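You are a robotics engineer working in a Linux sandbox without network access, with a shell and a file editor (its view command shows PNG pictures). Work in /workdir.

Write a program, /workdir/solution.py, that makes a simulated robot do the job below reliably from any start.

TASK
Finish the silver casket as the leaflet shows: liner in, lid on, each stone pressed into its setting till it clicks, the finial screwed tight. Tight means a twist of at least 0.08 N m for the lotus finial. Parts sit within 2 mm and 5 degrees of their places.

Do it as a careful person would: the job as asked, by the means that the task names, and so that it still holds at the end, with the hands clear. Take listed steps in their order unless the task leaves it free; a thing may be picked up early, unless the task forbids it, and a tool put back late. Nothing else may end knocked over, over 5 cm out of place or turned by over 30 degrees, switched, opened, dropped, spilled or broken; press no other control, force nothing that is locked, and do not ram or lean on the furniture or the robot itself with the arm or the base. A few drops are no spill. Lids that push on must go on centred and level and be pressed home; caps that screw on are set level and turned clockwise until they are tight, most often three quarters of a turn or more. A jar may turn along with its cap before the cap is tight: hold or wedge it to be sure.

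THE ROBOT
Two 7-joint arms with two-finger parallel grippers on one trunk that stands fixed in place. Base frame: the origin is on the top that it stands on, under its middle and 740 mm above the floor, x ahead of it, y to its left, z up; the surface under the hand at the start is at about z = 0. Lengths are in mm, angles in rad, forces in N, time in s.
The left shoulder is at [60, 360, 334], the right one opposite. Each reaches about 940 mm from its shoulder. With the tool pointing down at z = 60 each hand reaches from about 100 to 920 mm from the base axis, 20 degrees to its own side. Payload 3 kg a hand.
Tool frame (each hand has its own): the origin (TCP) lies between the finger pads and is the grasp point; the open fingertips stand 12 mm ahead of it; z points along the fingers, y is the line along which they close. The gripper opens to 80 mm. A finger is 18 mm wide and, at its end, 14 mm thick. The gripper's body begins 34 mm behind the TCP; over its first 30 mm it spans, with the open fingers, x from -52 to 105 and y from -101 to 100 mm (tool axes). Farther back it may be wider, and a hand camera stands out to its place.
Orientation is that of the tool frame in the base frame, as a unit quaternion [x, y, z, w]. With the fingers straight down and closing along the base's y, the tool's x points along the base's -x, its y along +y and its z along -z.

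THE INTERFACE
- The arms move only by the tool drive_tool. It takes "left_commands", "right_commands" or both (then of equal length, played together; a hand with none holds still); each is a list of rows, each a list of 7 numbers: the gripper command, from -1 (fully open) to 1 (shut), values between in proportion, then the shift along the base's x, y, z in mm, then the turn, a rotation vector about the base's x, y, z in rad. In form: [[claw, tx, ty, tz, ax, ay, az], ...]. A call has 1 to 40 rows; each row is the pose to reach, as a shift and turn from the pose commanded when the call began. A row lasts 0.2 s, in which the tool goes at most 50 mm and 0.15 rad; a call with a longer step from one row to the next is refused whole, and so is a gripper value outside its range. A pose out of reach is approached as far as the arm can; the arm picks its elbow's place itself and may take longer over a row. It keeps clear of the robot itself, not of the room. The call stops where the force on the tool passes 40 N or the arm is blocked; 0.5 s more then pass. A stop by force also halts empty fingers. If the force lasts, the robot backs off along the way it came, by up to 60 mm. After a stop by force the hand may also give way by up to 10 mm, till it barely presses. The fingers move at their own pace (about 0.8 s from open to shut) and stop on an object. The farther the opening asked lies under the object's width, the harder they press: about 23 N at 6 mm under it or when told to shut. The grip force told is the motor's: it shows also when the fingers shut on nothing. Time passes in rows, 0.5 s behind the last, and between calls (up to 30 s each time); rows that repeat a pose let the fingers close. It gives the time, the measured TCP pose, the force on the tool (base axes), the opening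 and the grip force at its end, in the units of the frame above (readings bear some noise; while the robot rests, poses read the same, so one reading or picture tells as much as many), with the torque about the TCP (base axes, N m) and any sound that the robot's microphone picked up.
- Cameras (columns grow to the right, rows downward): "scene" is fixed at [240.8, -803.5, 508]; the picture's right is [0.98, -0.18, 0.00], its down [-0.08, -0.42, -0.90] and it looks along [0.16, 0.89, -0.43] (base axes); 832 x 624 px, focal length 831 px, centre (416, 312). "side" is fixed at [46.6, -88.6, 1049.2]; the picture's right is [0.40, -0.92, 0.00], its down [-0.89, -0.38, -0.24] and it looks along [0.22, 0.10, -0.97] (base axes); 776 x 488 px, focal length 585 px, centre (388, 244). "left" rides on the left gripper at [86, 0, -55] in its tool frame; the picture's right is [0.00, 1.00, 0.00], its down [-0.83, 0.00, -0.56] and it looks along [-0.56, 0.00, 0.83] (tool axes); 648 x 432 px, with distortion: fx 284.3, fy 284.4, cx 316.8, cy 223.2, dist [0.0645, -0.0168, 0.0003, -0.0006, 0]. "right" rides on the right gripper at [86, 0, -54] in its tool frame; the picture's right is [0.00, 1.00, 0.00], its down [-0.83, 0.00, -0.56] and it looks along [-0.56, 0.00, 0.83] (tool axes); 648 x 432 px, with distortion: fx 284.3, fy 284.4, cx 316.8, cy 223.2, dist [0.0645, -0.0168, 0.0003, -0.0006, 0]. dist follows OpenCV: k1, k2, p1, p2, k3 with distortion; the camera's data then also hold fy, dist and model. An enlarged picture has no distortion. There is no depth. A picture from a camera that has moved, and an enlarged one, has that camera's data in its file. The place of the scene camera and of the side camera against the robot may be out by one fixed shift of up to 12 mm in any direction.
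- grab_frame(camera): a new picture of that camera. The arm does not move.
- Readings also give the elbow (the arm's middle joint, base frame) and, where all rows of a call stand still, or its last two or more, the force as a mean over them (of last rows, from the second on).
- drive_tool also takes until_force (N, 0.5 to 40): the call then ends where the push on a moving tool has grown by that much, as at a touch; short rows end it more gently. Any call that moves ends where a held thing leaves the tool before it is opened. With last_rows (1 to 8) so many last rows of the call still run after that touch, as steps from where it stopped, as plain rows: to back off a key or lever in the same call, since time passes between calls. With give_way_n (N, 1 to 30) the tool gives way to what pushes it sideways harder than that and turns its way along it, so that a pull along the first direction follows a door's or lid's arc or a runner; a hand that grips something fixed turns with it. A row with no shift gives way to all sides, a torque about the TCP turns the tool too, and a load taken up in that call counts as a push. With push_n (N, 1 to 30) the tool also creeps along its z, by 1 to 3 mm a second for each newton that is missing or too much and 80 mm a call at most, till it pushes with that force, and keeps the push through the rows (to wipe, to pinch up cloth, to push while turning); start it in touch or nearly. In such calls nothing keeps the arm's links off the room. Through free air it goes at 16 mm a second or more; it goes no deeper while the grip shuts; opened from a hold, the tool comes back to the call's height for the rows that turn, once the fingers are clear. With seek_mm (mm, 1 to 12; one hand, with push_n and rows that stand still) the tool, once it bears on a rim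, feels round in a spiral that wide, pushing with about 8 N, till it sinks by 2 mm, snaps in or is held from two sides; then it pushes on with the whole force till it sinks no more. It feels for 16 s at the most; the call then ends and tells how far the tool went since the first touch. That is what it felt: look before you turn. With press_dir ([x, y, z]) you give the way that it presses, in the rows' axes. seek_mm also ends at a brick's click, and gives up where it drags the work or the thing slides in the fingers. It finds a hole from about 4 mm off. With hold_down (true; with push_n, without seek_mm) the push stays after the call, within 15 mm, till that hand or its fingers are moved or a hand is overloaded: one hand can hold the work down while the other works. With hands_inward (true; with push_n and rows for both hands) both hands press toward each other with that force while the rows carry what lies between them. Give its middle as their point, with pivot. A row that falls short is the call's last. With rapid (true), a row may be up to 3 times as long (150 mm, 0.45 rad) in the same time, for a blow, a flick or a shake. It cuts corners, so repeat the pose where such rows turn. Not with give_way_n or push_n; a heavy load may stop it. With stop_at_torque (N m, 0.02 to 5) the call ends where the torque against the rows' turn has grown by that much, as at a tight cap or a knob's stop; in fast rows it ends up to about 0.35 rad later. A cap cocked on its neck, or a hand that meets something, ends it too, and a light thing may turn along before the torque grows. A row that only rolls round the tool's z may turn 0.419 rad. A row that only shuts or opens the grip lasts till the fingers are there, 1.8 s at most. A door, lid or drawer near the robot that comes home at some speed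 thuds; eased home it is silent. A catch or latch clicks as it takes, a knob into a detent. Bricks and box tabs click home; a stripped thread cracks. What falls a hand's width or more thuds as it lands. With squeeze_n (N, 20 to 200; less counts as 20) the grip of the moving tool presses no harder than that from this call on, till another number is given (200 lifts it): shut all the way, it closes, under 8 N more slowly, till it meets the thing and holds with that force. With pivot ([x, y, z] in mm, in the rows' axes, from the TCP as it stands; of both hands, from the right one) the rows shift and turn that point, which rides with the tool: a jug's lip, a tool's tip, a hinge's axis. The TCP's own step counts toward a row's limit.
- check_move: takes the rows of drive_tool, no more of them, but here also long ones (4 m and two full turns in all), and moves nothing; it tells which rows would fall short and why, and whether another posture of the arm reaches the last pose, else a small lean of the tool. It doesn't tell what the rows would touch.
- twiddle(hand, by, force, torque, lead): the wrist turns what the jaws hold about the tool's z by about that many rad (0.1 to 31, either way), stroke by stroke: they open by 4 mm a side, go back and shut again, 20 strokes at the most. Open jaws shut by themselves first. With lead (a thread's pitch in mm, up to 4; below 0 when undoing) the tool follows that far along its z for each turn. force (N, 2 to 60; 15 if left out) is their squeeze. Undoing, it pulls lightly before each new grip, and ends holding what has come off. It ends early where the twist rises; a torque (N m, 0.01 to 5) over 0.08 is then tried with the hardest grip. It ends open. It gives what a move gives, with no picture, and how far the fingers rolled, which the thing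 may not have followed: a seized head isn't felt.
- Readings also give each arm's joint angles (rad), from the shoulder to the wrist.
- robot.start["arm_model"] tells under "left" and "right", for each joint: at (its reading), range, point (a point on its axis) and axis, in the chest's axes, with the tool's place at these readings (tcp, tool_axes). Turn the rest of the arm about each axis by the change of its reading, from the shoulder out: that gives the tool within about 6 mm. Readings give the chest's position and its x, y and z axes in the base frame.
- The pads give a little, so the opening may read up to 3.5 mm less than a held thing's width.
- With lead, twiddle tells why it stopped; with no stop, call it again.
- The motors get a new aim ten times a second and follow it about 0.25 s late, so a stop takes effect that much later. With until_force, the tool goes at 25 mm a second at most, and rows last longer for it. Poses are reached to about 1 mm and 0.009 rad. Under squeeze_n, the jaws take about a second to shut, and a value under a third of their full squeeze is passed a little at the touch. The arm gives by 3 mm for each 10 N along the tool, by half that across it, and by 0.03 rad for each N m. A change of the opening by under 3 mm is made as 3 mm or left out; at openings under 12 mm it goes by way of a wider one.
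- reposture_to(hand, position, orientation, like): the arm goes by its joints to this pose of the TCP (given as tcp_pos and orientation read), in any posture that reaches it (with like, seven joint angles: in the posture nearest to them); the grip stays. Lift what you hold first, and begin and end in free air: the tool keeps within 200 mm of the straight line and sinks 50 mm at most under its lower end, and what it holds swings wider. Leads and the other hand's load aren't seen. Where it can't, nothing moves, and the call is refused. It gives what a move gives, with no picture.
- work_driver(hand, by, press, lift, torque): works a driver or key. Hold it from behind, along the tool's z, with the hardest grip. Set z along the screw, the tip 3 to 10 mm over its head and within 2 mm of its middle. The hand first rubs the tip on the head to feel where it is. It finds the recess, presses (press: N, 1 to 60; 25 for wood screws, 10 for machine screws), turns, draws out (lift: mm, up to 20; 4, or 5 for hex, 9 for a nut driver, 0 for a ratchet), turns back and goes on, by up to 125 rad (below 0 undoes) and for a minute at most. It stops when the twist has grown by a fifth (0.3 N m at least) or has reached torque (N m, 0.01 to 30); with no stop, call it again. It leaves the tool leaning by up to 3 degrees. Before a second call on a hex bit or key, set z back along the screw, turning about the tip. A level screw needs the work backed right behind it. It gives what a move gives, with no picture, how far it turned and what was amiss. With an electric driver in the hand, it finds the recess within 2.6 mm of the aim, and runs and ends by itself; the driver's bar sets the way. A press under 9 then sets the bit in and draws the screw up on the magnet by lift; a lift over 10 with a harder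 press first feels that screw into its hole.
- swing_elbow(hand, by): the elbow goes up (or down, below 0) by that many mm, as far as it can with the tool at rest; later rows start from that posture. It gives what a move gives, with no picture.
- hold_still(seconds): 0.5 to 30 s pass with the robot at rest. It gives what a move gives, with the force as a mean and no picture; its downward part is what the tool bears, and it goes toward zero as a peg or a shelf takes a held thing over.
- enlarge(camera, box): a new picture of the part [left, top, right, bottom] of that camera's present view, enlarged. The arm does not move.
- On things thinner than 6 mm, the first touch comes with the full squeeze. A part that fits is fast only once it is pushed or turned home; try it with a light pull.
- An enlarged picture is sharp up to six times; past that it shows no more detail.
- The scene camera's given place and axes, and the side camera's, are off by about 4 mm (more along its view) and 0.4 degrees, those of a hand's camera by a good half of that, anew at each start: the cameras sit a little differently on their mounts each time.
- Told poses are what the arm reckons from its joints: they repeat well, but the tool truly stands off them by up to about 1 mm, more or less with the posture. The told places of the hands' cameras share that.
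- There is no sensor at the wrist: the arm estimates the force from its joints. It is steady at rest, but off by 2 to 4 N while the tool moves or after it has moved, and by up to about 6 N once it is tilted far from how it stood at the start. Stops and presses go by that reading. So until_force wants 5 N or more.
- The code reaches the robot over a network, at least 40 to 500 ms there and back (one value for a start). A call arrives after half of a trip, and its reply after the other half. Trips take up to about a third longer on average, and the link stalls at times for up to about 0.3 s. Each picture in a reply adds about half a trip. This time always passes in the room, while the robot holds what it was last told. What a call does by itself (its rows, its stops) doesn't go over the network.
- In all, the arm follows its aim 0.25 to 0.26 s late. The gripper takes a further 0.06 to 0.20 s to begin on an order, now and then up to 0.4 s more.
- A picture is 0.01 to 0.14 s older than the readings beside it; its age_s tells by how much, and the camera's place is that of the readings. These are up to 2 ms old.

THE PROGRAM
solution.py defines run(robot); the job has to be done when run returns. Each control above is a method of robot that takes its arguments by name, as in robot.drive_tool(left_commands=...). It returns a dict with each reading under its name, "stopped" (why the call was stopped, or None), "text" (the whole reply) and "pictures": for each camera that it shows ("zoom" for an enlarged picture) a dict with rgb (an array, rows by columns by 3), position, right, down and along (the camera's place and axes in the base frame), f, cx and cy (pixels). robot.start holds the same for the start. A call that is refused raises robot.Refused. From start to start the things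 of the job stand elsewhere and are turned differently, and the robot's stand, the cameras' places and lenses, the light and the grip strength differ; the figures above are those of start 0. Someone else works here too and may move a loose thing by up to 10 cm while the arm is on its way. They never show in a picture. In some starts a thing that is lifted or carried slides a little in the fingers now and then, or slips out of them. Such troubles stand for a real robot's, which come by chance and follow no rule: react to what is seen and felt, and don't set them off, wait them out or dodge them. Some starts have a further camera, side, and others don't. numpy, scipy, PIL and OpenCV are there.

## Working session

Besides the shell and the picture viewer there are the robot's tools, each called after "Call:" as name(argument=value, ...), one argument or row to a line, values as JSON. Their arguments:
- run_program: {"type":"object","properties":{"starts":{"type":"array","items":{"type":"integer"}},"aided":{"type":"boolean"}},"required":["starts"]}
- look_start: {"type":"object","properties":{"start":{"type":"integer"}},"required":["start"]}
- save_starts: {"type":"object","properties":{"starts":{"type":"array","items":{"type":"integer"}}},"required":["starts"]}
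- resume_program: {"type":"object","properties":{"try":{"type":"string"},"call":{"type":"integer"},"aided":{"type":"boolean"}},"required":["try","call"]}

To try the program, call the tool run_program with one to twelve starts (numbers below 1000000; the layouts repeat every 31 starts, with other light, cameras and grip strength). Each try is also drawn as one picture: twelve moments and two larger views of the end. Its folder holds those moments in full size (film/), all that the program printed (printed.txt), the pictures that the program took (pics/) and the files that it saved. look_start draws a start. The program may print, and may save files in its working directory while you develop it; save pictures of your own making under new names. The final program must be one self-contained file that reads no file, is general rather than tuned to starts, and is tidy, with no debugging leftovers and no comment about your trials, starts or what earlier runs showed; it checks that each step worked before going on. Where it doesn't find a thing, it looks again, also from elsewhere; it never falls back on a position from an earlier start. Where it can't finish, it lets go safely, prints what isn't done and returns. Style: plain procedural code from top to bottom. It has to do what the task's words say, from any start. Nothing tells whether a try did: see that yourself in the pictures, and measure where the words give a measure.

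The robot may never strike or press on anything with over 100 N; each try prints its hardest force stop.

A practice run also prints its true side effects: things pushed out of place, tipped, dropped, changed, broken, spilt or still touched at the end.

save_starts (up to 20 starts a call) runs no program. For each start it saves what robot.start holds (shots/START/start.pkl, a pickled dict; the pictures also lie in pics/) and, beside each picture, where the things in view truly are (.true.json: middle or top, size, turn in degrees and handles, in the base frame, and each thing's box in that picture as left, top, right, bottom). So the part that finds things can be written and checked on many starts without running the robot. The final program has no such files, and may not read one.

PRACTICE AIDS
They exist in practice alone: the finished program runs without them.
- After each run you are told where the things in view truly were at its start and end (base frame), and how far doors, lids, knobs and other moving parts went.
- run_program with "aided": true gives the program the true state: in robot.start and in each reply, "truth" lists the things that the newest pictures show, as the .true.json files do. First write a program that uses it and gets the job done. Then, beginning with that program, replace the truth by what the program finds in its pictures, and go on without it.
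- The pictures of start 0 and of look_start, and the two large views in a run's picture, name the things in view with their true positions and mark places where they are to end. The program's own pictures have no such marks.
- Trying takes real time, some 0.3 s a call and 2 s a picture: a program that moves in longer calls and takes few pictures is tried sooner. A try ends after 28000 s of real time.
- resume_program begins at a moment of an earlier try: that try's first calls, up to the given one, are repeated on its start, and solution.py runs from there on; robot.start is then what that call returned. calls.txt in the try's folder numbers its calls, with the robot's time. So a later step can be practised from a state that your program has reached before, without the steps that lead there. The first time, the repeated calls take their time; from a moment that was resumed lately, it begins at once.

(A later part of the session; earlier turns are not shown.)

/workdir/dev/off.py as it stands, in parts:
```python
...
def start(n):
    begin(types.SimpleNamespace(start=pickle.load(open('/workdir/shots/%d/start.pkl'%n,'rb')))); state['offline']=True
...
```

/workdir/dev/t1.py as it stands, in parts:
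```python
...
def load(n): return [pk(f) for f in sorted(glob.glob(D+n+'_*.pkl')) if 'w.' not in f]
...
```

```bash
cd /workdir; cat dev/src/50_survey.py dev/src/55_measure.py
```

```text
# ---------------------------------------------------------------- surveying the bench

def from_above(view, z):
    """A view's log colours on the map's squares at the height z, less the bench's own colour,
    and where the view shows them."""
    pixels = project(view, np.dstack([MAP_X, MAP_Y, np.full(MAP_X.shape, z)]))
    colours, shown = sample(view["log"], pixels), sample(view["free"], pixels) > 0
    middle = shown & (MAP_X > 40) & (MAP_X < 420) & (np.abs(MAP_Y) < 390)
    return colours - np.median(colours[middle if middle.sum() > 500 else shown], 0), shown


def consensus(maps, shown, share=0.5):
    """On each square, the value that this share of the views that show it stay under."""
    ordered = np.sort(np.where(shown, maps, np.inf), 0)
    place = np.maximum(np.sum(shown, 0) - 1, 0) * share
    pair = [np.take_along_axis(ordered, index.astype(int)[None], 0)[0] for index in (np.floor(place), np.ceil(place))]
    return np.where(np.any(shown, 0), (pair[0] + pair[1]) / 2, 0).astype(np.float32)


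def edge_field(views, z):
    """The edges that the views agree on at the height z, their directions as doubled angles."""
    field, weight = 0, 0.5
    for view in views:
        colours, shown = from_above(view, z)
        gx, gy = cv2.Sobel(colours, -1, 0, 1) / 8, cv2.Sobel(colours, -1, 1, 0) / 8
        doubled = ((gx + 1j * gy) ** 2).mean(2)
        shown = cv2.erode(shown.astype(np.uint8), disc(2))
        field, weight = field + shown * doubled / (np.abs(doubled) + 0.04 ** 2), weight + shown
    return field / weight


def outline_scores(field, edges, yaws):
    """For each square the best match of the edges with the field, and the yaw that gives it."""
    reach = int(np.abs(edges[:, 0, :2]).max() * 1.5 / CELL) + 2
    field = [cv2.GaussianBlur(part.astype(np.float32), (0, 0), 0.6) for part in (field.real, field.imag)]
    scores = []
    for yaw in yaws:
        points, along = (edges[..., :2] @ [1, 1j] * np.exp(1j * np.radians(yaw))).T
        kernel = np.zeros((2 * reach + 1,) * 2, np.complex64)
        np.add.at(kernel, (np.rint(points.real / CELL).astype(int) + reach,
                           np.rint(points.imag / CELL).astype(int) + reach), -along ** 2 / len(edges))
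        scores.append(cv2.filter2D(field[0], -1, kernel.real.copy()) + cv2.filter2D(field[1], -1, kernel.imag.copy()))
    return np.max(scores, 0), np.array(yaws)[np.argmax(scores, 0)]


def peaks(scores, count, spacing, least):
    """The squares with the highest scores, at least spacing apart."""
    scores, found = scores.copy(), []
    while len(found) < count and scores.max() > least:
        at = np.unravel_index(scores.argmax(), scores.shape)
        found.append(at)
        scores[np.hypot(MAP_X - MAP_X[at], MAP_Y - MAP_Y[at]) < spacing] = -np.inf
    return found


def covered(part, margin):
    mask = np.any([footprint(apply(part["pose"], solid)) for solid in SOLIDS[part["kind"]]], 0)
    return cv2.dilate(mask.astype(np.uint8), disc(margin)) > 0


def blurred(image, sigma):
    return cv2.GaussianBlur(image.astype(np.float32), (0, 0), sigma / CELL)


def standing_out(image, size):
    """How far each patch of that size exceeds its surroundings."""
    return blurred(image, size / 4) - blurred(image, size * 1.2)


def leaflet_heights(bright):
    """The slopes of the leaflets, whose front edges show as long steps from dark to bright."""
    step = cv2.filter2D(bright, -1, np.float32([[-0.2]] * 5 + [[0.2]] * 5)).clip(-0.3, 0.3)
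    scores, yaws = outline_scores(step + 0j, line((0, -210, 0), (0, 210, 0)), np.arange(-15, 16, 1.5))
    heights = 1.45 * (MAP_X - 505)
    for at in peaks(scores * (MAP_X > 350) * (MAP_X < 560), 3, 380, 0.08):
        offset = (MAP_X - MAP_X[at] + 1j * (MAP_Y - MAP_Y[at])) * np.exp(-1j * np.radians(yaws[at]))
        heights = np.maximum(heights, 1.45 * (offset.real + 4) - 5 * np.maximum(np.abs(offset.imag) - 225, 0))
    return heights.clip(0, 272) + 900 * (MAP_X > 690)


def other_work(yellow, casket):
    """The heights of the neighbours' work to both sides, and of their wooden rests near by."""
    rests = (blurred(yellow, 3) - blurred(yellow, 70) > 0.14).astype(np.uint8)
    rests = cv2.morphologyEx(cv2.morphologyEx(rests, cv2.MORPH_CLOSE, disc(8)), cv2.MORPH_OPEN, disc(16))
    away = np.abs(MAP_Y - casket[1, 3])
    return np.maximum(43 * rests * (away > 300), np.clip(1.4 * (away - 450), 0, 210))


def find_boxes(views, kinds, allowed, tints):
    """Finds the large things of these kinds by their outlines, each where no other lies."""
    found = []
    for kind in kinds:
        scores, yaws = outline_scores(edge_field(views, EDGES[kind][0, 0, 2]), EDGES[kind], range(0, 180, 3))
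        scores *= allowed & ((blurred(tints["amethyst"], 15) > 0.25) == (kind == "liner"))
        state.setdefault("dbg", {})[kind] = [round(float(scores[a]), 2) for a in peaks(scores, 2, 40, 0)]  #D
        for at in peaks(scores, 1, 60, 0.2):
            found.append(dict(kind=kind, score=scores[at], pose=shift(MAP_X[at], MAP_Y[at]) @ turn(z=yaws[at])))
            allowed = allowed & ~covered(found[-1], 30)
    return found


def find_small(views, allowed, tints):
    """Finds the stones by their colours and the lying finial by its outline."""
    found = []
    for kind in STONES:
        scores = standing_out(tints[kind], 12) * allowed
        for at in peaks(scores, 6, 18 if kind == "turquoise" else 11, 0.18):
            found.append(dict(kind=kind, score=scores[at], pose=shift(MAP_X[at], MAP_Y[at])))
    flank = np.array([[z - 16, radius, 0] for radius, z in FINIAL_PROFILE])
    outline = [line(p * [1, side, 1], q * [1, side, 1], 2) for p, q in zip(flank, flank[1:]) for side in (1, -1)]
    outline = np.vstack(outline + [line((-16, -9, 0), (-16, 9, 0), 2)])
    for z in (0, 8):
        scores, yaws = outline_scores(edge_field(views, z + 12), outline, range(0, 360, 10))
        scores *= allowed & (np.max([standing_out(tint, 16) for tint in tints.values()], 0) < 0.12)
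        for at in peaks(scores * (np.abs(state["floor"] - z) < 4), 3, 25, 0.15):
            lying = shift(MAP_X[at], MAP_Y[at], z + 10.3) @ turn(z=yaws[at]) @ shift(x=-16) @ turn(y=90)
            found.append(dict(kind="finial", score=scores[at], pose=lying))
    return found


def read_bench(views, done):
    """Maps the bench from the views and lists the things of the job, those done with first."""
    colours, shown = map(np.array, zip(*[from_above(view, 6) for view in views]))
    tints = {kind: consensus(colours @ np.float32(hue), shown) for kind, hue in HUES.items()}
    leaflets = leaflet_heights(consensus(colours.mean(3), shown))
    allowed = (MAP_X > -45) & shown.any(0) & (robot_heights() < 30) & (leaflets < 12)
    parts = done or find_boxes(views, ["casket"], allowed, tints)
    if not parts:
        return []
    parts[0]["set"] = True
    others = other_work(consensus(colours @ np.float32([0.5, 0.5, -1]), shown), parts[0]["pose"])
    state["ground"] = np.max([leaflets, others, robot_heights()], 0).astype(np.float32)
    allowed &= (others < 30) & ~covered(parts[0], 2)
    missing = [kind for kind in ("liner", "board", "lid") if kind not in [part["kind"] for part in parts]]
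    parts = parts + find_boxes(views, missing, allowed & ~covered(parts[0], 30), tints)
    state["floor"] = 0 * MAP_X
    for part in parts:
        if part["kind"] == "board":
            state["floor"] = 8.0 * covered(part, 0)
        else:
            allowed &= ~covered(part, 2)
    return parts + sorted(find_small(views, allowed, tints), key=lambda part: -part["score"])


VIEWPOINTS = (      # where the right and the left hand's cameras look down from
    ([(370, -330), (370, -90), (200, -190)], [(200, 190), (370, 150), (370, 400), (250, 620)]),
    ([(300, -420), (300, -150), (150, -90), (400, 20)], [(150, 90), (300, 250), (330, 520), (150, 640)]))


def survey(number):
    """Looks over the whole bench, from other places each time, and lists the loose parts anew."""
    views = []
    for hand, spots in zip(("right", "left"), VIEWPOINTS[number % 2]):
        for x, y in spots:
            targets = [shift(x, y, 370) @ downward(yaw, 33) @ shift(-86, 0, 54) for yaw in range(0, 360, 30)]
            if travel_to_any(targets, hands=[hand]):
                state["opening"][hand] = 8
                nudge(hand, (0, 0, 0), rest=2)
                views.append(wide_view(hand))
    found = read_bench(views, [part for part in state["parts"] if part.get("set")])
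    state["parts"] = []
    for part in found:
        if sum(other["kind"] == part["kind"] for other in state["parts"]) < len(SETTINGS.get(part["kind"], "1")):
            state["parts"].append(part)
    trace("survey", [(p["kind"][:3], round(float(p["score"]), 2), *np.round(middle(p)[:2]).astype(int).tolist()) for p in state["parts"]])  #D
    map_obstacles()


# ---------------------------------------------------------------- measuring parts closely

COMPASS = oval(1, 1, 0, count=48)[:, 0, :2]
FLOORS = np.array([0, 8, 12, 56])           # bench, sorting board, casket's plinth, lid on the casket


def corners(part, T=None):
    return apply(part["pose"] if T is None else T, np.vstack(SOLIDS[part["kind"]]))


def middle(part):
    return apply(part["pose"], (0, 0, np.vstack(SOLIDS[part["kind"]])[:, 2].max() / 2))


def stone_outline(view, kind, centre):
    """How far a stone's patch of colour reaches in each direction of a view, and in which
    directions its end is in plain sight. None if no such patch lies near the centre."""
    tint = view["log"] @ np.float32(HUES[kind])
    tint -= np.median(tint)
    scale = magnification(view, centre)
    _, labels, stats, middles = cv2.connectedComponentsWithStats((tint > 0.5).astype(np.uint8))
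    areas, gaps = stats[:, 4] / scale ** 2, np.linalg.norm(middles - project(view, centre), axis=1) / scale
    gaps[(areas < 30) | (areas > 520)] = np.inf
    if gaps.min() > 22:
        return None
    patch = labels == gaps.argmin()
    patch = (cv2.dilate(patch.astype(np.uint8), np.ones((7, 7))) > 0) & (tint > np.median(tint[patch]) / 2)
    patch = cv2.morphologyEx(patch.astype(np.uint8), cv2.MORPH_OPEN, np.ones((3, 3)))
    points = np.argwhere(patch)[:, ::-1]
    reach = points @ COMPASS.T
    ends = points[reach.argmax(0)]
    plain = cv2.erode(view["free"], np.ones((5, 5)))[ends[:, 1], ends[:, 0]]
    return dict(view=view, reach=reach.max(0) + 0.3, plain=plain / scale)


def outline_gaps(outline, points):
    """By how many mm the hull of the points passes the outline in each direction."""
    return ((project(outline["view"], points) @ COMPASS.T).max(-2) - outline["reach"]) * outline["plain"]


def fit_stone(kind, outlines, start, spread, floor=None):
    """Fits a stone's pose to its outlines, its lowest corner near the floor. Gives pose and misfit."""
    def gaps(x):
        points = apply(varied(start, x), CORNERS[kind])
        seen = np.concatenate([outline_gaps(o, points) + x[6] * (o["plain"] > 0) for o in outlines])
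        return np.r_[np.arcsinh(seen / 0.25) * 0.6, x / [*spread, 0.1], 0 if floor is None else (points[:, 2].min() - floor) / 0.9]

    fit = least_squares(gaps, np.zeros(7), x_scale=np.r_[spread, 0.1], max_nfev=25)
    count = sum(np.count_nonzero(o["plain"]) for o in outlines)
    return varied(start, fit.x), np.sqrt(2 * fit.cost / max(count - 3, 1)) / 2.4


def locate_stone(part, views):
    """A loose stone's pose, whichever way it lies; None if it is not there."""
    kind, guess = part["kind"], middle(part)
    dump("stone", kind, views, part["pose"], None)  #D
    outlines = [outline for outline in (stone_outline(view, kind, guess) for view in views) if outline]
    if len(outlines) < len(views):
        return None
    centres = [2 * (o["reach"] @ COMPASS) / len(COMPASS) for o in outlines]
    centre = least_squares(lambda p: np.r_[np.ravel([project(v, p) - c for v, c in zip(views, centres)]), p[2] - guess[2]], guess).x
    floor = FLOORS[np.abs(centre[2] - 5.5 - FLOORS).argmin()]
    rolls = {"turquoise": (0, 45, 90, 135), "amethyst": (0, 45), "garnet": (0,)}[kind]
    fits = []
    for tilts in ((0,), (30, 60), (90, 120), (150, 180)):
        tries = [shift(*centre) @ turn(z=yaw) @ turn(y=tilt) @ turn(z=roll) @ shift(z=-4.5)
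                 for tilt in tilts for roll in rolls for yaw in range(0, 360, 15)]
        misfit = 0
        for outline in outlines:
            gaps = outline_gaps(outline, np.array([apply(T, CORNERS[kind]) for T in tries]))
            misfit = misfit + ((gaps - gaps @ COMPASS @ COMPASS.T * 2 / len(COMPASS)) ** 2).sum(1)
        loose = 30 if tilts[0] else 0.3
        fits.append(fit_stone(kind, outlines, tries[misfit.argmin()], [5, 5, 5, loose, loose, 30], floor))
    T, misfit = min(fits, key=lambda fit: fit[1])
    if fits[0][1] < 1.25 * misfit + 0.03:
        T, misfit = fits[0]
    trace("stone", kind, show(T), "floor", floor, [(round(lean(f[0])), round(float(f[1]), 2)) for f in fits])  #D
    return T if misfit < 0.45 else None


def finial_edges(view, T):
    """The outline that the finial, collar and bud, shows to a view."""
    pieces = [CORNERS["finial"][keep] for keep in (CORNERS["finial"][:, 2] <= 9, CORNERS["finial"][:, 2] >= 9)]
    pixels = [project(view, apply(T, piece)).astype(np.float32) for piece in pieces]
    edges = []
    for piece, own, other in zip(pieces, pixels, pixels[::-1]):
        hull = piece[cv2.convexHull(own, returnPoints=False)[:, 0]]
        outline = np.vstack([line(p, q, 1.2) for p, q in zip(hull, np.roll(hull, -1, 0))])
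        inside = [cv2.pointPolygonTest(cv2.convexHull(other), tuple(p), True) for p in project(view, apply(T, outline[:, 0]))]
        edges.append(outline[np.array(inside) < -1])
    return np.vstack(edges)


def visible_edges(kind, view, T):
    if kind == "finial":
        return finial_edges(view, T)
    skirt = SKIRTS.get(kind, EDGES[kind][:0])
    outward = ((apply(inverse(T), view["camera"][:3, 3]) - skirt[:, 0]) * np.cross(skirt[:, 1], (0, 0, 1))).sum(1)
    return np.vstack([EDGES[kind], skirt[outward > 12]])


def fit_shape(kind, views, start, spread):
    """Fits the pose of a part that is known by its edges. Gives the pose and the fit's quality."""
    def shape(view, T):
        return visible_edges(kind, view, T)

    dump("shape", kind, views, start, spread)  #D
    start = search_edges(views, shape, start, spread)
    for reaches in ((0.8,), (0.8,), (0.6, 0.4)):
        start = slide_edges(views, shape, start)
        edges = [shape(view, start) for view in views]
        x, quality = fit_edges(lambda x: [(v, placed(varied(start, x), e)) for v, e in zip(views, edges)],
                               np.maximum(spread, 0.3), reaches)
        start = varied(start, x)
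    return start, quality


def best_shape(kind, views, tries, enough):
    """The best of the fits from several starts and spreads; stops at one that is good enough."""
    fits = []
    for start, spread in tries:
        fits.append(fit_shape(kind, views, start, spread))
        if fits[-1][1] > enough:
            break
    T, quality = max(fits, key=lambda fit: fit[1])
    trace("shape", kind, show(T), [round(float(f[1]), 2) for f in fits])  #D
    return T, quality


def locate_finial(part, views):
    """The loose finial's pose, lying or standing; None if it is not there."""
    x, y, z = middle(part)
    floor = FLOORS[np.abs(z - (17 if lean(part["pose"]) < 45 else 10.3) - FLOORS).argmin()]
    standing = [(shift(x, y, floor), [4, 4, 0.8, 0.3, 0.3, 0.1])]
    yaw = np.degrees(np.arctan2(part["pose"][1, 2], part["pose"][0, 2]))
    lying = [(shift(x, y, floor + 10.3) @ turn(z=yaw + by) @ shift(x=-17) @ turn(y=90), [5, 5, 1, 3, 3, 14])
             for by in (0, 180, 30, -30, 150, 210, 90, 270)]
    T, quality = best_shape("finial", views, standing * 2 + lying if lean(part["pose"]) < 45 else lying + standing, 0.62)
    return T if quality > 0.42 else None


def locate_box(part, views):
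    """The pose of the casket, the liner or the lid; None if it is not there."""
    kind, guess = part["kind"], part["pose"]
    floors = np.array({"casket": [0], "liner": [0, 8, 16], "lid": [0, 8, 46]}[kind])
    level = shift(*guess[:2, 3], floors[np.abs(floors - guess[2, 3]).argmin()]) @ turn(z=heading(guess))
    T, quality = best_shape(kind, views, [(level, [k, k, 0.1, 0.05, 0.05, 0.7 * k]) for k in (3, 6, 1.5)], 0.65)
    if quality > 0.42 and abs(T[2, 3] - level[2, 3]) < 2.6 and lean(T) < 1.5:
        return T
    T, quality = best_shape(kind, views, [(guess, [k] * 6) for k in (2, 4, 7)], 0.7)
    return T if quality > 0.48 else None


def locate(part, views):
    """Measures a part anew. False if it is not where it was."""
    T = (locate_stone if part["kind"] in STONES else locate_finial if part["kind"] == "finial" else locate_box)(part, views)
    if T is not None:
        part["pose"] = T
        check(part)  #D
    return T is not None


def view_of(hand, part):
    """A close view of a part."""
    points = apply(part["pose"], EDGES["casket"][:, 0]) if part["kind"] == "casket" else corners(part)
    return close_view(hand, points, 12 if part["kind"] in CORNERS else 8)


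def past(view, points):
    """The view without what lies behind these points."""
    hidden = np.zeros_like(view["free"])
    cv2.fillConvexPoly(hidden, cv2.convexHull(project(view, points).astype(np.int32)), 1)
    return dict(view, free=view["free"] * (1 - cv2.dilate(hidden, np.ones((9, 9)))))
```

```bash
cd /workdir; cat dev/src/60_plan.py dev/src/70_handle.py dev/src/80_assemble.py dev/src/90_main.py dev/src/99_trace.py
```

```text
# ---------------------------------------------------------------- planning grips

ROUND = ("lid", "garnet", "finial")         # gripped on a round part, from any side
# Where a part is gripped: the height of that point on its axis, how far ahead of the TCP the
# point is best held, and how far at the most.
GRIPS = {"liner": (22, 0, 8), "lid": (19, 7, 10), "finial": (16, 6.5, 10), **dict.fromkeys(STONES, (3.15, 6, 12.2))}
TILTS = (0, 10, 20, 30, 40, 47, -10, -20, -27, -33)


def width_along(part, axis):
    """The part's width where it is gripped, along an axis of the base frame."""
    if part["kind"] in CORNERS:
        return np.ptp(corners(part) @ axis)
    return {"liner": 6.0, "lid": 16.0}[part["kind"]]


def closing_yaws(part):
    """The tool's headings for gripping a part, each with how far the pads then are from square."""
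    kind, R = part["kind"], part["pose"][:3, :3]
    if kind in ROUND:
        level = R[:, 2] if abs(R[2, 2]) < 0.97 else np.array([1, 0, 0])
    else:
        level = R[:, np.abs(R[2, :2]).argmin()]
    for yaw in np.degrees(np.arctan2(level[1], level[0])) + np.arange(0, 360, 15):
        across = np.abs(turn(z=yaw)[:3, 1] @ R)
        square = np.hypot(*across[:2]) if kind in ROUND else across[0] if kind == "liner" else across[:2].max()
        yield yaw, np.degrees(np.arccos(min(square, 1)))


def pad_place(kind, slopes):
    """Where on the pads (across, ahead) to hold a part so that at each tilt the fingertips stay
    within the room that there is under the gripped point."""
    across = np.arange(-6, 6.1, 1)
    ahead = np.full(len(across), GRIPS[kind][1], float)
    for tilt, room in slopes:
        down = -downward(0, tilt)[2]
        ahead = np.maximum(ahead, FINGERTIP + (8.4 * abs(down[0]) - across * down[0] - room) / down[2])
    best = (ahead + 0.25 * np.abs(across)).argmin()
    return across[best], ahead[best]


def grips(part):
    """The ways to grip a part: the tool's pose, its opening, the tilt to let go at, a cost, and
    whether the part can go straight to its place like that."""
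    kind, T = part["kind"], part["pose"]
    point = apply(T, (0, 0, GRIPS[kind][0]))
    offsets, upright = corners(part) - point, lean(T) < 8
    for yaw, skew in closing_yaws(part):
        axis = turn(z=yaw)[:3, 1]
        if kind == "liner" and skew > 12:
            continue
        lengthwise = kind != "turquoise" or abs(axis @ T[:3, 1]) > 0.7
        opening = width_along(part, axis) + (10 if kind in CORNERS else 20)
        for tilt in TILTS:
            for after in [tilt] if upright else TILTS:
                spin = turn(*axis * (after - tilt))[:3, :3]
                leaning = np.degrees(np.arccos(np.clip(spin[2] @ T[:3, 2], -1, 1)))
                if kind == "finial" and leaning > 17 and after != tilt:
                    continue
                for gap in (2.7, 1.3, 3.8) if kind in CORNERS else (0,):
                    rooms = [-(offsets @ up).min() - gap if gap else 14 if kind == "liner" else 5 for up in ((0, 0, 1), spin[2])]
                    across, ahead = pad_place(kind, zip((tilt, after), rooms))
                    final = upright and tilt == 0 and skew < 3 and lengthwise and gap in (0, 2.7)
                    cost = skew / 12 + (abs(tilt) + abs(after)) / 60 + 0.4 * (tilt < -25) + 0.4 * (after < -25) + 0.5 * (gap > 3)
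                    if not upright:
                        cost += max(leaning - 10, 0) / 10 + 2 * (not lengthwise) + 0.6 * max(ahead - 9, 0)
                    if ahead < GRIPS[kind][2] + (gap > 3):
                        yield dict(tool=shift(*point) @ downward(yaw, tilt) @ shift(-across, 0, -ahead),
                                   opening=opening, after=after, final=final, cost=cost + 4 * (not final))


def symmetries(kind):
    return range(0, 360, {"garnet": 15, "finial": 15, "amethyst": 90}.get(kind, 180))


def reachable(hand, tools, costs):
    """The tool poses that the hand reaches from above, each with its cost and posture, easiest first."""
    usable = np.flatnonzero(np.isfinite(costs))
    if not len(usable):
        return []
    targets = np.array(tools)[usable]
    q, effort = postures(hand, targets)
    higher = q
    for _ in range(3):
        targets[:, 2, 3] += np.maximum(TRANSITS[0] - np.array(tools)[usable, 2, 3], 0) / 3
        higher, reached = solve_joints(hand, targets, higher, 9, relax=0.03)
        effort[~reached] = np.inf
    return sorted([(costs[i] + effort[k], i, q[k]) for k, i in enumerate(usable) if np.isfinite(effort[k])], key=lambda o: o[0])


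def placings(hand, part, hold, job):
    """The tool poses and postures that put a part, held like that, in its place; easiest first."""
    tools = [seat(job) @ shift(z=job["proud"]) @ turn(z=by) @ inverse(hold) for by in symmetries(part["kind"])]
    opening = width_along(part, (part["pose"] @ inverse(hold))[:3, 1]) + 5
    costs = crowding(tools, opening, fingers=part["kind"] in STONES)
    return [(cost, tools[i], q) for cost, i, q in reachable(hand, tools, costs)]


def seat(job):
    return job["host"]["pose"] @ shift(*job["at"])


def plans(part, job, settled=None):
    """The best ways to take up a part, best first. The settled hand is loath to move."""
    map_obstacles(without=part)
    options = list(grips(part))
    costs = np.array([option["cost"] for option in options])
    for opening in {round(option["opening"]) for option in options}:
        same = [i for i, option in enumerate(options) if round(option["opening"]) == opening]
        costs[same] += crowding([options[i]["tool"] for i in same], opening)
    found = []
    for hand in HANDS:
        extra = 0.7 * state["parked"][hand] + np.zeros(len(options))
        if settled:
            extra += [min(apart(tool(hand), option["tool"])[1] / 12, 1) if hand == settled else 2 for option in options]
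        order = np.argsort(costs + extra)
        ways = []
        for batch in (order[:60], order[60:300], order[300:1200:3]):
            ways = ways or reachable(hand, [option["tool"] for option in options],
                                     np.where(np.isin(np.arange(len(order)), batch), costs + extra, np.inf))
        for cost, i, q in ways[:5]:
            plan = dict(options[i], hand=hand, q=q)
            if plan["final"]:
                ends = placings(hand, part, inverse(plan["tool"]) @ part["pose"], job)
                plan["final"] = bool(ends)
                cost += ends[0][0] / 2 if ends else 5
            found.append(dict(plan, cost=cost))
    return sorted(found, key=lambda plan: plan["cost"])


def free_spots(hand, part, job):
    """Open, level places on the bench where this hand can leave a part for the hand that sets it."""
    heights, radius = state["heights"][2], np.linalg.norm(corners(part) - middle(part), axis=1).max()
    room = [cv2.distanceTransform(free.astype(np.uint8), cv2.DIST_L2, 3) * CELL
            for free in ((heights < 1) & (MAP_X > 0), (heights > 7) & (heights < 9), heights < 35)]
    setter = min(HANDS, key=lambda h: abs(np.hypot(*(seat(job)[:2, 3] - (60, 360 * SIDE[h]))) - 560))
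    scores = np.minimum(np.maximum(room[0], room[1]) - radius, 32) / 8 + np.minimum(room[2], 115) / 40
    scores -= np.hypot(MAP_X - seat(job)[0, 3], MAP_Y - seat(job)[1, 3]) / 400
    for arm in (hand, setter):
        scores -= np.maximum(np.abs(np.hypot(MAP_X - 60, MAP_Y - 360 * SIDE[arm]) - 540) - 150, 0) / 30
    scores[np.maximum(room[0], room[1]) < radius + 5] = -np.inf
    return [(MAP_X[at], MAP_Y[at], float(heights[at]), -scores[at]) for at in peaks(scores, 6, 60, -20)]


# ---------------------------------------------------------------- taking up and putting down

HOVER = {"liner": 90, "lid": 70}            # how far over its grip or its seat a large part is measured


def above(T, height):
    return shift(z=height) @ T


def look_from_above(hand, part):
    """Measures the part under the hand, from there and with the camera right over it."""
    hover, views = tool(hand), []
    aside = shift(*-70 * unit(np.cross(hover[:3, 1], (0, 0, -1)))) @ hover
    for place in [aside] * bool(way_is_clear(hand, aside)) + [hover]:
        move(hand, place, stride=25, rest=2)
        views.append(view_of(hand, part))
        if state["held"]:
            views[-1] = past(views[-1], apply(views[-1]["tool"], corners(*state["held"][1:])))
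    return locate(part, views)


def approach(part, job):
    """Brings a hand over a part and measures it there. Gives the plan for taking it up, or None
    if the part is not there."""
    hand, height = None, HOVER.get(part["kind"], 45)
    for _ in range(12):
        options = plans(part, job, settled=hand)
        trace("plans", part["kind"], [(o["hand"][0], round(float(o["cost"]), 1), o["final"], round(180 - lean(o["tool"])), o["after"]) for o in options[:3]])  #D
        if not options:
            return None
        plan = options[0]
        if plan["hand"] == hand:
            gap, angle = apart(tool(hand), above(plan["tool"], height))
            if gap < 12 and angle < 10:
                return plan
        hand = plan["hand"] if travel(plan["hand"], plan["tool"], plan["q"], height) else None
        if hand is None:
            continue
        set_opening(hand, max(plan["opening"], 40))
        if not look_from_above(hand, part):
            return None
    return None


def holds(hand, part):
    return reading(hand, "width") > {"liner": 2.5, "lid": 11, "finial": 13}.get(part["kind"], 5)


def take_up(part, plan):
    """Grips and lifts a part. Gives its pose in the tool's frame, or None if the grip missed."""
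    hand, target = plan["hand"], plan["tool"]
    height = tool(hand)[2, 3] - target[2, 3]
    state["opening"][hand] = plan["opening"]
    settle(hand, above(target, height), within=1.0)
    blocked = lower(hand, height - 6) or lower(hand, 5, stride=1.2)
    if not blocked:
        settle(hand, target, within=0.5, until_force=9)
        hold = inverse(tool(hand)) @ part["pose"]
        hold[1, 3] -= apply(hold, (0, 0, GRIPS[part["kind"]][0]))[1]
        set_opening(hand, 0)
        trace("gripped", part["kind"], "width", reading(hand, "width"), "off", difference(target, tool(hand))[0])  #D
        nudge(hand, (0, 0, 12), stride=4)
    rise(hand, target[2, 3] + 45)
    if blocked or not holds(hand, part):
        trace("missed", blocked)  #D
        set_opening(hand, plan["opening"])
        return None
    state["held"] = (hand, part, hold)
    return hold


def let_go(hand, part, hold, by=8):
    """Opens the hand a little and draws it straight up."""
    part["pose"] = tool(hand) @ hold
    set_opening(hand, reading(hand, "width") + by)
    state["held"] = None
    nudge(hand, (0, 0, 24), stride=6)


def put_down(hand, part, hold, job, tilt):
    """Sets the held part down on a free spot, the tool at that tilt or as near it as can be."""
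    map_obstacles(without=part)
    spots = free_spots(hand, part, job)
    for share in (1, 0.8, 0.5, 0):
        tools, costs = [], []
        for x, y, z, cost in spots:
            for yaw in range(0, 360, 20):
                T = downward(yaw, tilt * share)
                centre = middle(dict(part, pose=T @ hold))
                lowest = min(corners(part, T @ hold)[:, 2].min(), apply(T, finger_points(0))[:, 2].min() - 0.6)
                tools.append(shift(x - centre[0], y - centre[1], z - lowest) @ T)
                outward = unit(np.array([x - 60, y - 360 * SIDE[hand]]))
                costs.append(cost + 4 * abs((T @ hold)[:2, 2] @ outward + 0.3))     # a lying part's top to the side
        costs = costs + crowding(tools, float(reading(hand, "width")) + 8)
        for _, i, q in reachable(hand, tools, costs)[:5]:
            if travel(hand, tools[i], q, 25):
                if holds(hand, part):
                    lower(hand, tool(hand)[2, 3] - tools[i][2, 3] - 5, force=8) or lower(hand, 5.4, stride=1, force=6)
                    let_go(hand, part, hold, by=12)
                    trace("put down", show(part["pose"]), "tilt", tilt * share)  #D
                state["held"] = None
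                return
    raise Stuck(f"there is no room to put the {part['kind']} down")


# ---------------------------------------------------------------- putting the parts in their places

def held_pose(hand, part, hold):
    """Where the held part now sits in the hand; None if it has slid too far to be set like that."""
    kind = part["kind"]
    view = view_of(hand, dict(part, pose=tool(hand) @ hold))
    expected = view["tool"] @ hold
    if kind in STONES:
        dump("held", kind, [view], expected, None)  #D
        outline = stone_outline(view, kind, middle(dict(part, pose=expected)))
        if outline is None:
            return None
        rim = -outline["reach"][COMPASS[:, 1].argmin()]             # the picture shows its base uppermost
        slid = (rim - project(view, corners(part, expected))[:, 1].min()) / magnification(view, expected[:3, 3])
        trace("in hand", kind, "slid", slid)  #D
        return hold if abs(slid) < 1.6 else None
    if kind == "finial":
        T, quality = fit_shape(kind, [view], expected, [1, 1, 0.5, 1.5, 1.5, 0.1])
        good = quality > 0.3 and apart(T, expected)[0] < 2 and lean(T) < 4
    else:
        T, quality = best_shape(kind, [view], [(expected, [1, 1, 1, 1, 1, 1.5]), (expected, [3, 3, 3, 5, 5, 5])], 0.55)
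        good = quality > 0.4 and lean(T) < 7
    trace("in hand", kind, "moved (tool axes)", (inverse(view["tool"]) @ T)[:3, 3] - hold[:3, 3], np.degrees(difference(expected, T)[1]), quality, good)  #D
    return inverse(view["tool"]) @ T if good else None


def aim(hand, part, hold, job):
    """The tool pose that seats the held part."""
    now = tool(hand) @ hold
    goal = shift(*seat(job)[:3, 3]) @ turn(z=heading(seat(job)))
    if part["kind"] in ("garnet", "finial"):
        goal = shift(*goal[:3, 3]) @ turn(z=heading(now))
    else:
        goal = min((goal @ turn(z=by) for by in symmetries(part["kind"])), key=lambda T: apart(T, now)[1])
    if part["kind"] in CORNERS:
        level = downward(heading(goal) - heading(now) + heading(tool(hand)) + 180)
        return shift(*goal[:3, 3] - (level @ hold)[:3, 3]) @ level
    return goal @ inverse(hold)


def bring(hand, part, hold, job):
    """Carries the held part over its place and measures both. Gives how it is held there; None if
    it has to be put down again or is lost."""
    for _ in range(4):
        ways = placings(hand, part, hold, job)
        if not ways or not holds(hand, part):
            break
        if travel(hand, *ways[0][1:], HOVER.get(part["kind"], 45)) and holds(hand, part):
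            return held_pose(hand, part, hold) if look_from_above(hand, job["host"]) else None
    return None


def set_box(hand, part, hold, target, job):
    """Lowers the liner or the lid into the casket and presses it home. True if it then sits in
    its place; if it sticks on the way, the hand keeps it."""
    entry = 42 if part["kind"] == "liner" else 12
    move(hand, above(target, entry + 4), stride=12)
    settle(hand, above(target, entry))
    if not lower(hand, entry - 3, stride=2):
        lower(hand, 14, stride=0.6, force=18)
    trace("box down", part["kind"], difference(target, tool(hand))[0], reading(hand, "ft_force"))  #D
    if tool(hand)[2, 3] > target[2, 3] + 3.5 or not holds(hand, part):
        rise(hand, target[2, 3] + entry + 20)
        return False
    let_go(hand, part, hold, by=12)
    part["pose"] = seat(job)
    if part["kind"] == "lid":
        move(hand, above(target, HOVER["lid"]), stride=25)
        if not look_from_above(hand, part):
            return False
    return np.abs(part["pose"][:3, 3] - seat(job)[:3, 3]).max() < 2.2 and lean(part["pose"]) < 1.5


def clicked():
    return state["heard"].rfind("snap") > state["heard"].rfind("pop")


def press(hand, target):
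    """Presses with the shut fingertips, step by step and free of side force, till a click comes."""
    set_opening(hand, 0)
    move(hand, above(target, 10), stride=8)
    settle(hand, above(target, 7))
    idle = reading(hand, "ft_force")
    nudge(hand, (0, 0, -5), stride=0.8, rest=2)
    for _ in range(20):
        force = reading(hand, "ft_force") - idle
        trace("  press", difference(target, tool(hand))[0], force)  #D
        if clicked() or force[2] > 33 or tool(hand)[2, 3] < target[2, 3] - 3:
            break
        if not nudge(hand, (0.12 * force[0], 0.12 * force[1], -1), stride=0.5, rest=2):
            break
    trace("pressed", clicked(), difference(target, tool(hand))[0], reading(hand, "ft_force") - idle)  #D
    nudge(hand, (0, 0, 45), stride=10)


def set_stone(hand, part, hold, target, job):
    """Stands a stone in the mouth of its setting and presses it home. True if it clicked in."""
    move(hand, above(target, 10), stride=8)
    settle(hand, above(target, 6), within=0.25)
    state["heard"] = ""
    idle = reading(hand, "ft_force")  #D
    nudge(hand, (0, 0, -5), stride=0.8, rest=2)
    trace("stone down", part["kind"], difference(target, tool(hand))[0], reading(hand, "ft_force") - idle)  #D
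    let_go(hand, part, hold, by=6)
    top = seat(job)[:3, 3] + (0, 0, CORNERS[part["kind"]][:, 2].max() + FINGERTIP)
    press(hand, pose(top, target[:3, :3]))
    part["pose"] = target @ hold
    return clicked()


def screw_on(hand, part, hold, target, job):
    move(hand, above(target, 16), stride=8)
    settle(hand, above(target, 11), within=0.25)
    lower(hand, 12, stride=1, force=6)
    trace("finial down", difference(target, tool(hand))[0], reading(hand, "ft_force"))  #D
    keep()  #D
    raise Stuck("todo")


def next_part(kind):
    """The likeliest loose part of that kind; looks over the bench again if none is known."""
    for again in range(3):
        loose = [part for part in state["parts"] if part["kind"] == kind and not part.get("set")]
        if loose:
            return max(loose, key=lambda part: part["score"])
        survey(again + 1)
    raise Stuck(f"no loose {kind} is to be seen")


def install(job):
    """Fetches a part and sets it in its place, by way of free spots where it needs a new grip."""
    kind = job["kind"]
    for _ in range(10):
        part = next_part(kind)
        part["score"] = 2
        plan = approach(part, job)
        if plan is None:
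            state["parts"] = [other for other in state["parts"] if other is not part]
            continue
        hand, hold = plan["hand"], take_up(part, plan)
        if hold is None:
            continue
        setter = set_stone if kind in STONES else screw_on if kind == "finial" else set_box
        for _ in range(3 if plan["final"] else 0):
            measured = bring(hand, part, hold, job) if state["held"] else None
            if measured is None:
                break
            if setter(hand, part, measured, aim(hand, part, measured, job), job):
                part["set"] = True
                return part
        if state["held"] and holds(hand, part):
            put_down(hand, part, hold, job, plan["after"])
        state["held"] = None
    raise Stuck(f"the {kind} would not go in its place")


# ---------------------------------------------------------------- the job

# Each step: the part, what it goes on, its place there, and how far it stands proud at first.
STEPS = ([("liner", "casket", (0, 0, 16), 0), ("lid", "casket", (0, 0, 46), 0)]
         + [(kind, "lid", (*at, LID_TOP), 1.5) for kind in STONES for at in SETTINGS[kind]]
         + [("finial", "lid", (0, 0, BOSS_TOP), 4)])


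def begin(robot):
    start = robot.start
    state.clear()
    state.update(robot=robot, now=start, heard="", parts=[], held=None, steps=list(STEPS), random=np.random.default_rng(0),
                 arms=start["arm_model"], chest=np.array(start["chest position"], float),
                 opening={hand: 80.0 for hand in HANDS}, parked={hand: False for hand in HANDS},
                 refused={hand: [] for hand in HANDS})
    state["lens"] = {hand: start["pictures"][hand] for hand in HANDS}
    state["told mount"] = {hand: inverse(tool(hand)) @ told_camera(state["lens"][hand]) for hand in HANDS}
    state["mount"] = dict(state["told mount"])
    unseen = np.clip(1.5 * (MAP_X - 340), 90, 275) + 900 * (MAP_X > 740)
    state["ground"] = np.maximum(robot_heights(), unseen).astype(np.float32)
    map_obstacles()


def prepare():
    for hand in HANDS:
        hand_back_off(hand)
    for hand in HANDS:
        calibrate(hand)
    survey(0)


def assemble():
    while state["steps"]:
        keep()  #D
        kind, host, at, proud = state["steps"][0]
        host = next(part for part in state["parts"] if part["kind"] == host)
        install(dict(kind=kind, host=host, at=at, proud=proud))
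        state["steps"].pop(0)


def run(robot):
    begin(robot)
    try:
        prepare()
        assemble()
    except Stuck as reason:
        print("Not done:", reason)
    for hand in HANDS:
        rise(hand, 250)
np.set_printoptions(precision=2, suppress=True, linewidth=200, legacy="1.25")  #D
def trace(*words):  #D
    line = " ".join([f"[{state.get('now',{}).get('time_s',0):.0f}]"] + [str(round(float(w), 2) if isinstance(w, (float, np.floating)) else w) for w in words])  #D
    if state.get("offline"): print(line)  #D
    else: open("trace.txt", "a").write(line + "\n")  #D
def show(T): return np.r_[T[:3, 3], heading(T), lean(T)]  #D
def check(part):  #D
    near = [t for t in state.get("truth") or [] if part["kind"] in t["name"].split()[-1]]  #D
    if near:  #D
        t = min(near, key=lambda t: np.linalg.norm(t["centre"] - middle(part)))  #D
        trace("   truth err", part["kind"], middle(part) - t["centre"], "yaw", (heading(part["pose"]) - t["yaw"] + 45) % 90 - 45, "tilt", t["tilt"])  #D
def keep():  #D
    import pickle; pickle.dump({k: v for k, v in state.items() if k not in ("robot", "now", "heights")}, open("state_%02d_%.2f.pkl" % (11 - len(state["steps"]), state["now"]["time_s"]), "wb"))  #D
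def dump(tag, kind, views, start, spread):  #D
    if state.get("offline") or state.get("dumped") is views[-1]["rgb"]: return  #D
    import pickle; state["dumped"] = views[-1]["rgb"]; state["dumps"] = state.get("dumps", 0) + 1  #D
    pickle.dump((kind, [{k: v for k, v in view.items() if k != "log"} for view in views], start, spread, state.get("truth")), open("fit_%04d_%03d_%s_%s.pkl" % (state["now"]["time_s"], state["dumps"], tag, kind), "wb"))  #D
def watch(control, reply):  #D
    for hand in HANDS if "left_tcp_pos" in reply else ():  #D
        q = np.array(reply[hand + "_joint angles"]); old = state.setdefault("oldq", {}).get(hand, q)  #D
        if abs(q[2] - old[2]) > .45 or hand not in state["oldq"]: trace("  swivel", hand, control, reading(hand, "tcp_pos"), q); state["oldq"][hand] = q  #D
```

```bash
cd /workdir; cat dev/off.py dev/t_plan.py dev/resume.sh dev/tr.sh dev/ed.py; head -40 list.txt; ls runs | tail -20; python3 -c "
import pickle
s=pickle.load(open('shots/0/start.pkl','rb'));print(s['arm_model']['left']); print(s.keys())"
```

```text
import sol,pickle,time,types,json,glob,os,re,numpy as np,cv2
from sol import *
from vis import sheet
def start(n):
    begin(types.SimpleNamespace(start=pickle.load(open('/workdir/shots/%d/start.pkl'%n,'rb')))); state['offline']=True
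def pic(f):
    f=os.path.splitext(f)[0]; c=json.load(open(f+'.json')); c['rgb']=cv2.imread(f+'.png')[:,:,::-1].copy(); return c
def view(f,hand,w):
    state['now']=dict(state['now'],**{hand+'_width':w}); return make_view(hand,pic(f))
def surveyed(n,run='013'):
    start(n); fs=[f for f in sorted(glob.glob('/workdir/runs/%s_start%d/pics/*.png'%(run,n))) if '/000_' not in f and 'zoom' not in f]
    return [view(f,'left' if 'left' in f else 'right',8) for f in fs]
def truth(n):
    out={}
    for f in glob.glob('/workdir/shots/%d/pics/*.true.json'%n):
        for t in json.load(open(f))['things']: out[(t['name'],tuple(t['centre']))]=t
    return list(out.values())
SET=[0,1,3,6,10,11,12,14,19,25,28,30]
K4=np.load('/workdir/dev/k004.npy'); K4T=pose(K4[:3],turn(*K4[3:6])[:3,:3])
def pk(f,hand='right',w=None):
    c=pickle.load(open(f,'rb')); state['now']=dict(state['now'],**{hand+'_width':c['reading'][hand+'_width'] if w is None else w}); return make_view(hand,c)
def draw(v,P,col=(0,255,0),im=None):
    im=v['rgb'][:,:,::-1].copy() if im is None else im
    for u in project(v,P): cv2.circle(im,(int(round(u[0]*8)),int(round(u[1]*8))),8,col,-1,cv2.LINE_AA,3)
    return im
def scene(n):
    f='/tmp/scene%d.pkl'%n; start(n)
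    if not os.path.exists(f):
        vs=surveyed(n); found=read_bench(vs,[]); T=truth(n)
        for p in found:
            if sum(o['kind']==p['kind'] for o in state['parts'])<len(SETTINGS.get(p['kind'],'1')): state['parts'].append(p)
        for p in state['parts']:
            t=min(T,key=lambda t:np.hypot(*(t['centre']-middle(p))[:2]))
            if p['kind'] in STONES and p['kind'] in t['name']: p['pose']=shift(*t['centre'])@turn(z=t['yaw'])@turn(y=t['tilt'])@shift(z=-5)
        pickle.dump((state['parts'],state['ground'],state['floor']),open(f,'wb'))
    state['parts'],state['ground'],state['floor']=pickle.load(open(f,'rb'))
    by=lambda k:[p for p in state['parts'] if p['kind']==k]; casket=by('casket')[0]; lid=by('lid')[0]
    return [dict(kind='liner',host=casket,at=(0,0,16),proud=0,p=by('liner')[0]),dict(kind='lid',host=casket,at=(0,0,46),proud=0,p=lid)]+[dict(kind=k,host=lid,at=(*a,10),proud=1.5,p=p) for k in STONES for a,p in zip(SETTINGS[k],by(k))]+[dict(kind='finial',host=lid,at=(0,0,24),proud=4,p=by('finial')[0])]
def fit(f):
    kind,vs,T,sp,tr=pickle.load(open(f,'rb'))
    for v in vs: v['log']=np.log(cv2.GaussianBlur(np.asarray(v['rgb'],np.float32),(0,0),.8)+12); v['grain']=np.median(np.linalg.norm(np.diff(v['log'],axis=0),axis=2))
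    return kind,vs,T,sp,tr
def kept(run,step,k=0):
    n=int(run.split('start')[1]); start(n); now=state['now']
    state.update(pickle.load(open(sorted(glob.glob('/workdir/runs/%s/state_%02d_*.pkl'%(run,step)))[k],'rb'))); state['offline']=True; state['now']=dict(now); map_obstacles()
from off import *
import sys
for n in [int(a) for a in sys.argv[1:]] or SET:
    out=[]; jobs=scene(n); t0=time.time()
    for j in jobs:
        P=plans(j['p'],j); o=P[0] if P else None
        out.append(j['kind'][:3]+(':NONE' if not o else ':%s%.1f%s'%(o['hand'][0],o['cost'],'' if o['final'] else '(%d>%d)'%(round(np.degrees(np.arcsin(o['tool'][2,0]))*-1),o['after']))))
        if not o or o['cost']>15:
            G=list(grips(j['p'])); tl=[g['tool'] for g in G]; b=clearance(tl,HAND_BODY,8); f=np.array([clearance([g['tool']],finger_points(g['opening']),2)[0] for g in G])
            print('   ',j['kind'],show(j['p']['pose']),'casket',jobs[0]['host']['pose'][:2,3],len(G),'body ok',(b>3).sum(),'fing ok',(f>.3).sum(),'both',((b>3)&(f>.3)).sum(),'best body',b[f>.3].max() if (f>.3).any() else None)
        j['p']['pose']=seat(j)
    print(n,'%.0fs'%(time.time()-t0),' '.join(out))
#!/bin/bash
# resume.sh RUN STEP [extra] -> builds solution.py that resumes at the kept state of that step; prints call number
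f=$(ls /workdir/runs/$1/state_$(printf %02d $2)_*.pkl | sort -t_ -k4 -n | ${PICK:-head -1}); t=$(basename $f .pkl | cut -d_ -f3)
cat > /tmp/res.py <<F

def run(robot):
    import pickle
    state.clear(); state.update(pickle.load(open("$f", "rb")), robot=robot, now=robot.start)
    if "left_tcp_pos" not in robot.start: call("hold_still", seconds=0.5)
    map_obstacles()
    try:
        resumed()
    except Stuck as reason:
        print("Not done:", reason)
    for hand in HANDS: rise(hand, 250)
def resumed(): assemble()
F
[ -n "$3" ] && cat $3 >> /tmp/res.py
/workdir/dev/build.sh dev /tmp/res.py
echo "time $t"; grep -n "" /workdir/runs/$1/calls.txt | python3 -c "
import sys,re
t=$t; L=[l for l in sys.stdin]
for l in L:
    m=re.search(r'(\d+\.\d+) s',l)
    if m and abs(float(m.group(1))-t)<.6: print(l[:110].rstrip())"
#!/bin/bash
# tr.sh RUN from to [width]
awk -F'[][]' -v a=$2 -v b=$3 '$2>=a && $2<=b' /workdir/runs/$1/trace.txt | grep -v "${SKIP:-  press\|survey\|truth err}" | sed 's/  */ /g; s/\[ /[/g; s/ \]/]/g' | sed -E "s/(plans [a-z]+ \[\([^)]*\)).*/\1/" | cut -c1-${4:-150}
def sub(f,a,b):
    s=open('/workdir/dev/src/'+f).read(); assert s.count(a)==1,(f,a,s.count(a)); open('/workdir/dev/src/'+f,'w').write(s.replace(a,b))
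def redef(f,name,new):
    """replace top-level def name by new text"""
    import re
    s=open('/workdir/dev/src/'+f).read()
    m=re.search(r'^def %s\(.*?(?=^\S|\Z)'%name,s[:],re.S|re.M) if False else None
    i=s.index('\ndef %s('%name)+1 if ('\ndef %s('%name) in s else None
    assert i is not None,(f,name)
    m=re.search(r'\n\n\n(?=\S)|\n*\Z',s[i:]); j=i+m.start()
    new=new.strip('\n')
    out=s[:i]+new+s[j:] if new else s[:i]+s[j:].lstrip('\n')
    open('/workdir/dev/src/'+f,'w').write(out)
== start 0 ['scene', 'right', 'left', 'side'] L [625.1, 225.9, 340.0] R [607.8, -254.5, 292.0] chest [-0.0, -0.1, 334.0] sh [60.0, 360.0, 0.0] scene [ 240.8 -803.5  508. ]
    casket lid [68, 142, 16] [118, 82, 32] yaw 178.0 tilt 0 
    leaflet [564, -560, 133] [420, 193, 265] yaw -90.0 tilt 0 
    leaflet [583, -44, 133] [420, 193, 265] yaw -84.0 tilt 0 
    lotus finial [138, -94, 11] [21, 21, 34] yaw 11.0 tilt 90 
    oval turquoise [261, -146, 14] [16, 22, 11] yaw -81.0 tilt 0 
    oval turquoise [335, -256, 5] [16, 22, 11] yaw -69.0 tilt 176 
    round garnet [154, 54, 5] [12, 12, 10] yaw 59.0 tilt 0 
    round garnet [176, -38, 5] [12, 12, 10] yaw 106.0 tilt 0 
    round garnet [370, -3, 5] [12, 12, 10] yaw 136.0 tilt 0 
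    round garnet [411, 11, 5] [12, 12, 10] yaw 170.0 tilt 0 
    sorting board [295, -162, 4] [145, 160, 8] yaw -90.0 tilt 0 
    square amethyst [92, -72, 5] [13, 13, 10] yaw -76.0 tilt 0 
    square amethyst [365, -56, 5] [13, 13, 10] yaw -150.0 tilt 0 
    teal-stone link [293, -392, 25] [40, 10, 34] yaw -90.0 tilt 0 
    teal-stone link [353, -392, 25] [40, 10, 34] yaw -90.0 tilt 0 
    velvet liner [398, 268, 14] [108, 72, 28] yaw -57.0 tilt 0 
== start 1 ['scene', 'right', 'left', 'side'] L [473.4, 224.4, 320.4] R [492.3, -187.7, 340.1] chest [0.3, -0.2, 334.0] sh [60.0, 360.0, 0.0] scene [605.8 670.1 624.4]
    casket lid [261, 318, 16] [118, 82, 32] yaw 21.0 tilt 0 
    leaflet [587, 121, 133] [420, 193, 265] yaw -86.0 tilt 0 
    lotus finial [122, -83, 11] [21, 21, 34] yaw -52.0 tilt 90 
    oval turquoise [225, 191, 6] [16, 22, 11] yaw 123.0 tilt 0 
    oval turquoise [403, -29, 6] [16, 22, 11] yaw 19.0 tilt 0 
    round garnet [100, -200, 5] [12, 12, 10] yaw -137.0 tilt 0 
    round garnet [145, -34, 5] [12, 12, 10] yaw -135.0 tilt 0 
    round garnet [171, -158, 5] [12, 12, 10] yaw -102.0 tilt 0 
    round garnet [275, 160, 5] [12, 12, 10] yaw -81.0 tilt 0 
    silver casket [263, 60, 32] [116, 80, 40] yaw -90.0 tilt 0 
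    sorting board [283, -125, 4] [145, 160, 8] yaw -90.0 tilt 0 
    square amethyst [202, -249, 5] [13, 13, 10] yaw 152.0 tilt 0 
    square amethyst [360, -12, 5] [13, 13, 10] yaw -127.0 tilt 0 
    teal-stone link [293, -342, 25] [40, 10, 34] yaw -90.0 tilt 0 
    teal-stone link [353, -342, 25] [40, 10, 34] yaw -90.0 tilt 0 
    velvet liner [119, 74, 14] [108, 72, 28] yaw -109.0 tilt 0 
== start 2 ['scene', 'right', 'left', 'side'] L [544.2, 251.9, 301.0] R [659.1, -217.2, 321.7] chest [0.1, -0.1, 334.1] sh [60.0, 360.0, 0.0] scene [ 618.3 -732.9  522.2]
    casket lid [376, 370, 16] [118, 82, 32] yaw -76.0 tilt 0 
    leaflet [564, -510, 133] [420, 193, 265] yaw -90.0 tilt 0 
    leaflet [575, 110, 133] [420, 193, 265] yaw -84.0 tilt 0 
    lotus finial [265, 183, 11] [21, 21, 34] yaw -116.0 tilt 90 
    oval turquoise [86, 75, 6] [16, 22, 11] yaw -163.0 tilt 0 
013_start1
013_start10
013_start11
013_start12
013_start14
013_start19
013_start25
013_start28
013_start3
013_start30
013_start6
014_start1
014_start3
015_start1
016_start28
017_start1
018_start3
019_start3
020_start3
021_start3
{'at': [0.15045, 0.0932, 0.085, 1.93086, -0.00873, 1.11771, 0.23859], 'range': [[-2.86234, 2.86234], [-1.72788, 1.72788], [-2.86234, 2.86234], [0.10472, 3.03687], [-2.86234, 2.86234], [-0.57596, 3.12414], [-3.64774, 2.07694]], 'point': [[60.0, 360.0, 0.0], [60.0, 360.0, 0.0], [89.1, 355.6, 314.7], [168.9, 336.4, 307.0], [539.7, 246.8, 213.1], [539.7, 246.8, 213.1], [625.2, 226.0, 106.2]], 'axis': [[0.0, 0.0, -1.0], [0.15, 0.9887, 0.0], [-0.092, 0.014, -0.9957], [0.233, 0.9724, -0.0079], [-0.8736, 0.2129, 0.4376], [0.2367, 0.9716, 0.0], [0.0, 0.0001, 1.0]], 'slides': [False, False, False, False, False, False, False], 'tcp': [625.2, 226.0, 6.2], 'tool_axes': [[-1.0, 0.0003, 0.0], [0.0003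, 1.0, -0.0001], [0.0, -0.0001, -1.0]]}
dict_keys(['stopped', 'text', 'time_s', 'left_tcp_pos', 'left_orientation', 'left_ft_force', 'left_wrist_torque', 'left_width', 'left_grasp_force', 'left_joint angles', 'left_elbow', 'right_tcp_pos', 'right_orientation', 'right_ft_force', 'right_wrist_torque', 'right_width', 'right_grasp_force', 'right_joint angles', 'right_elbow', 'chest position', 'chest axes', 'pictures', 'arm_model'])
```

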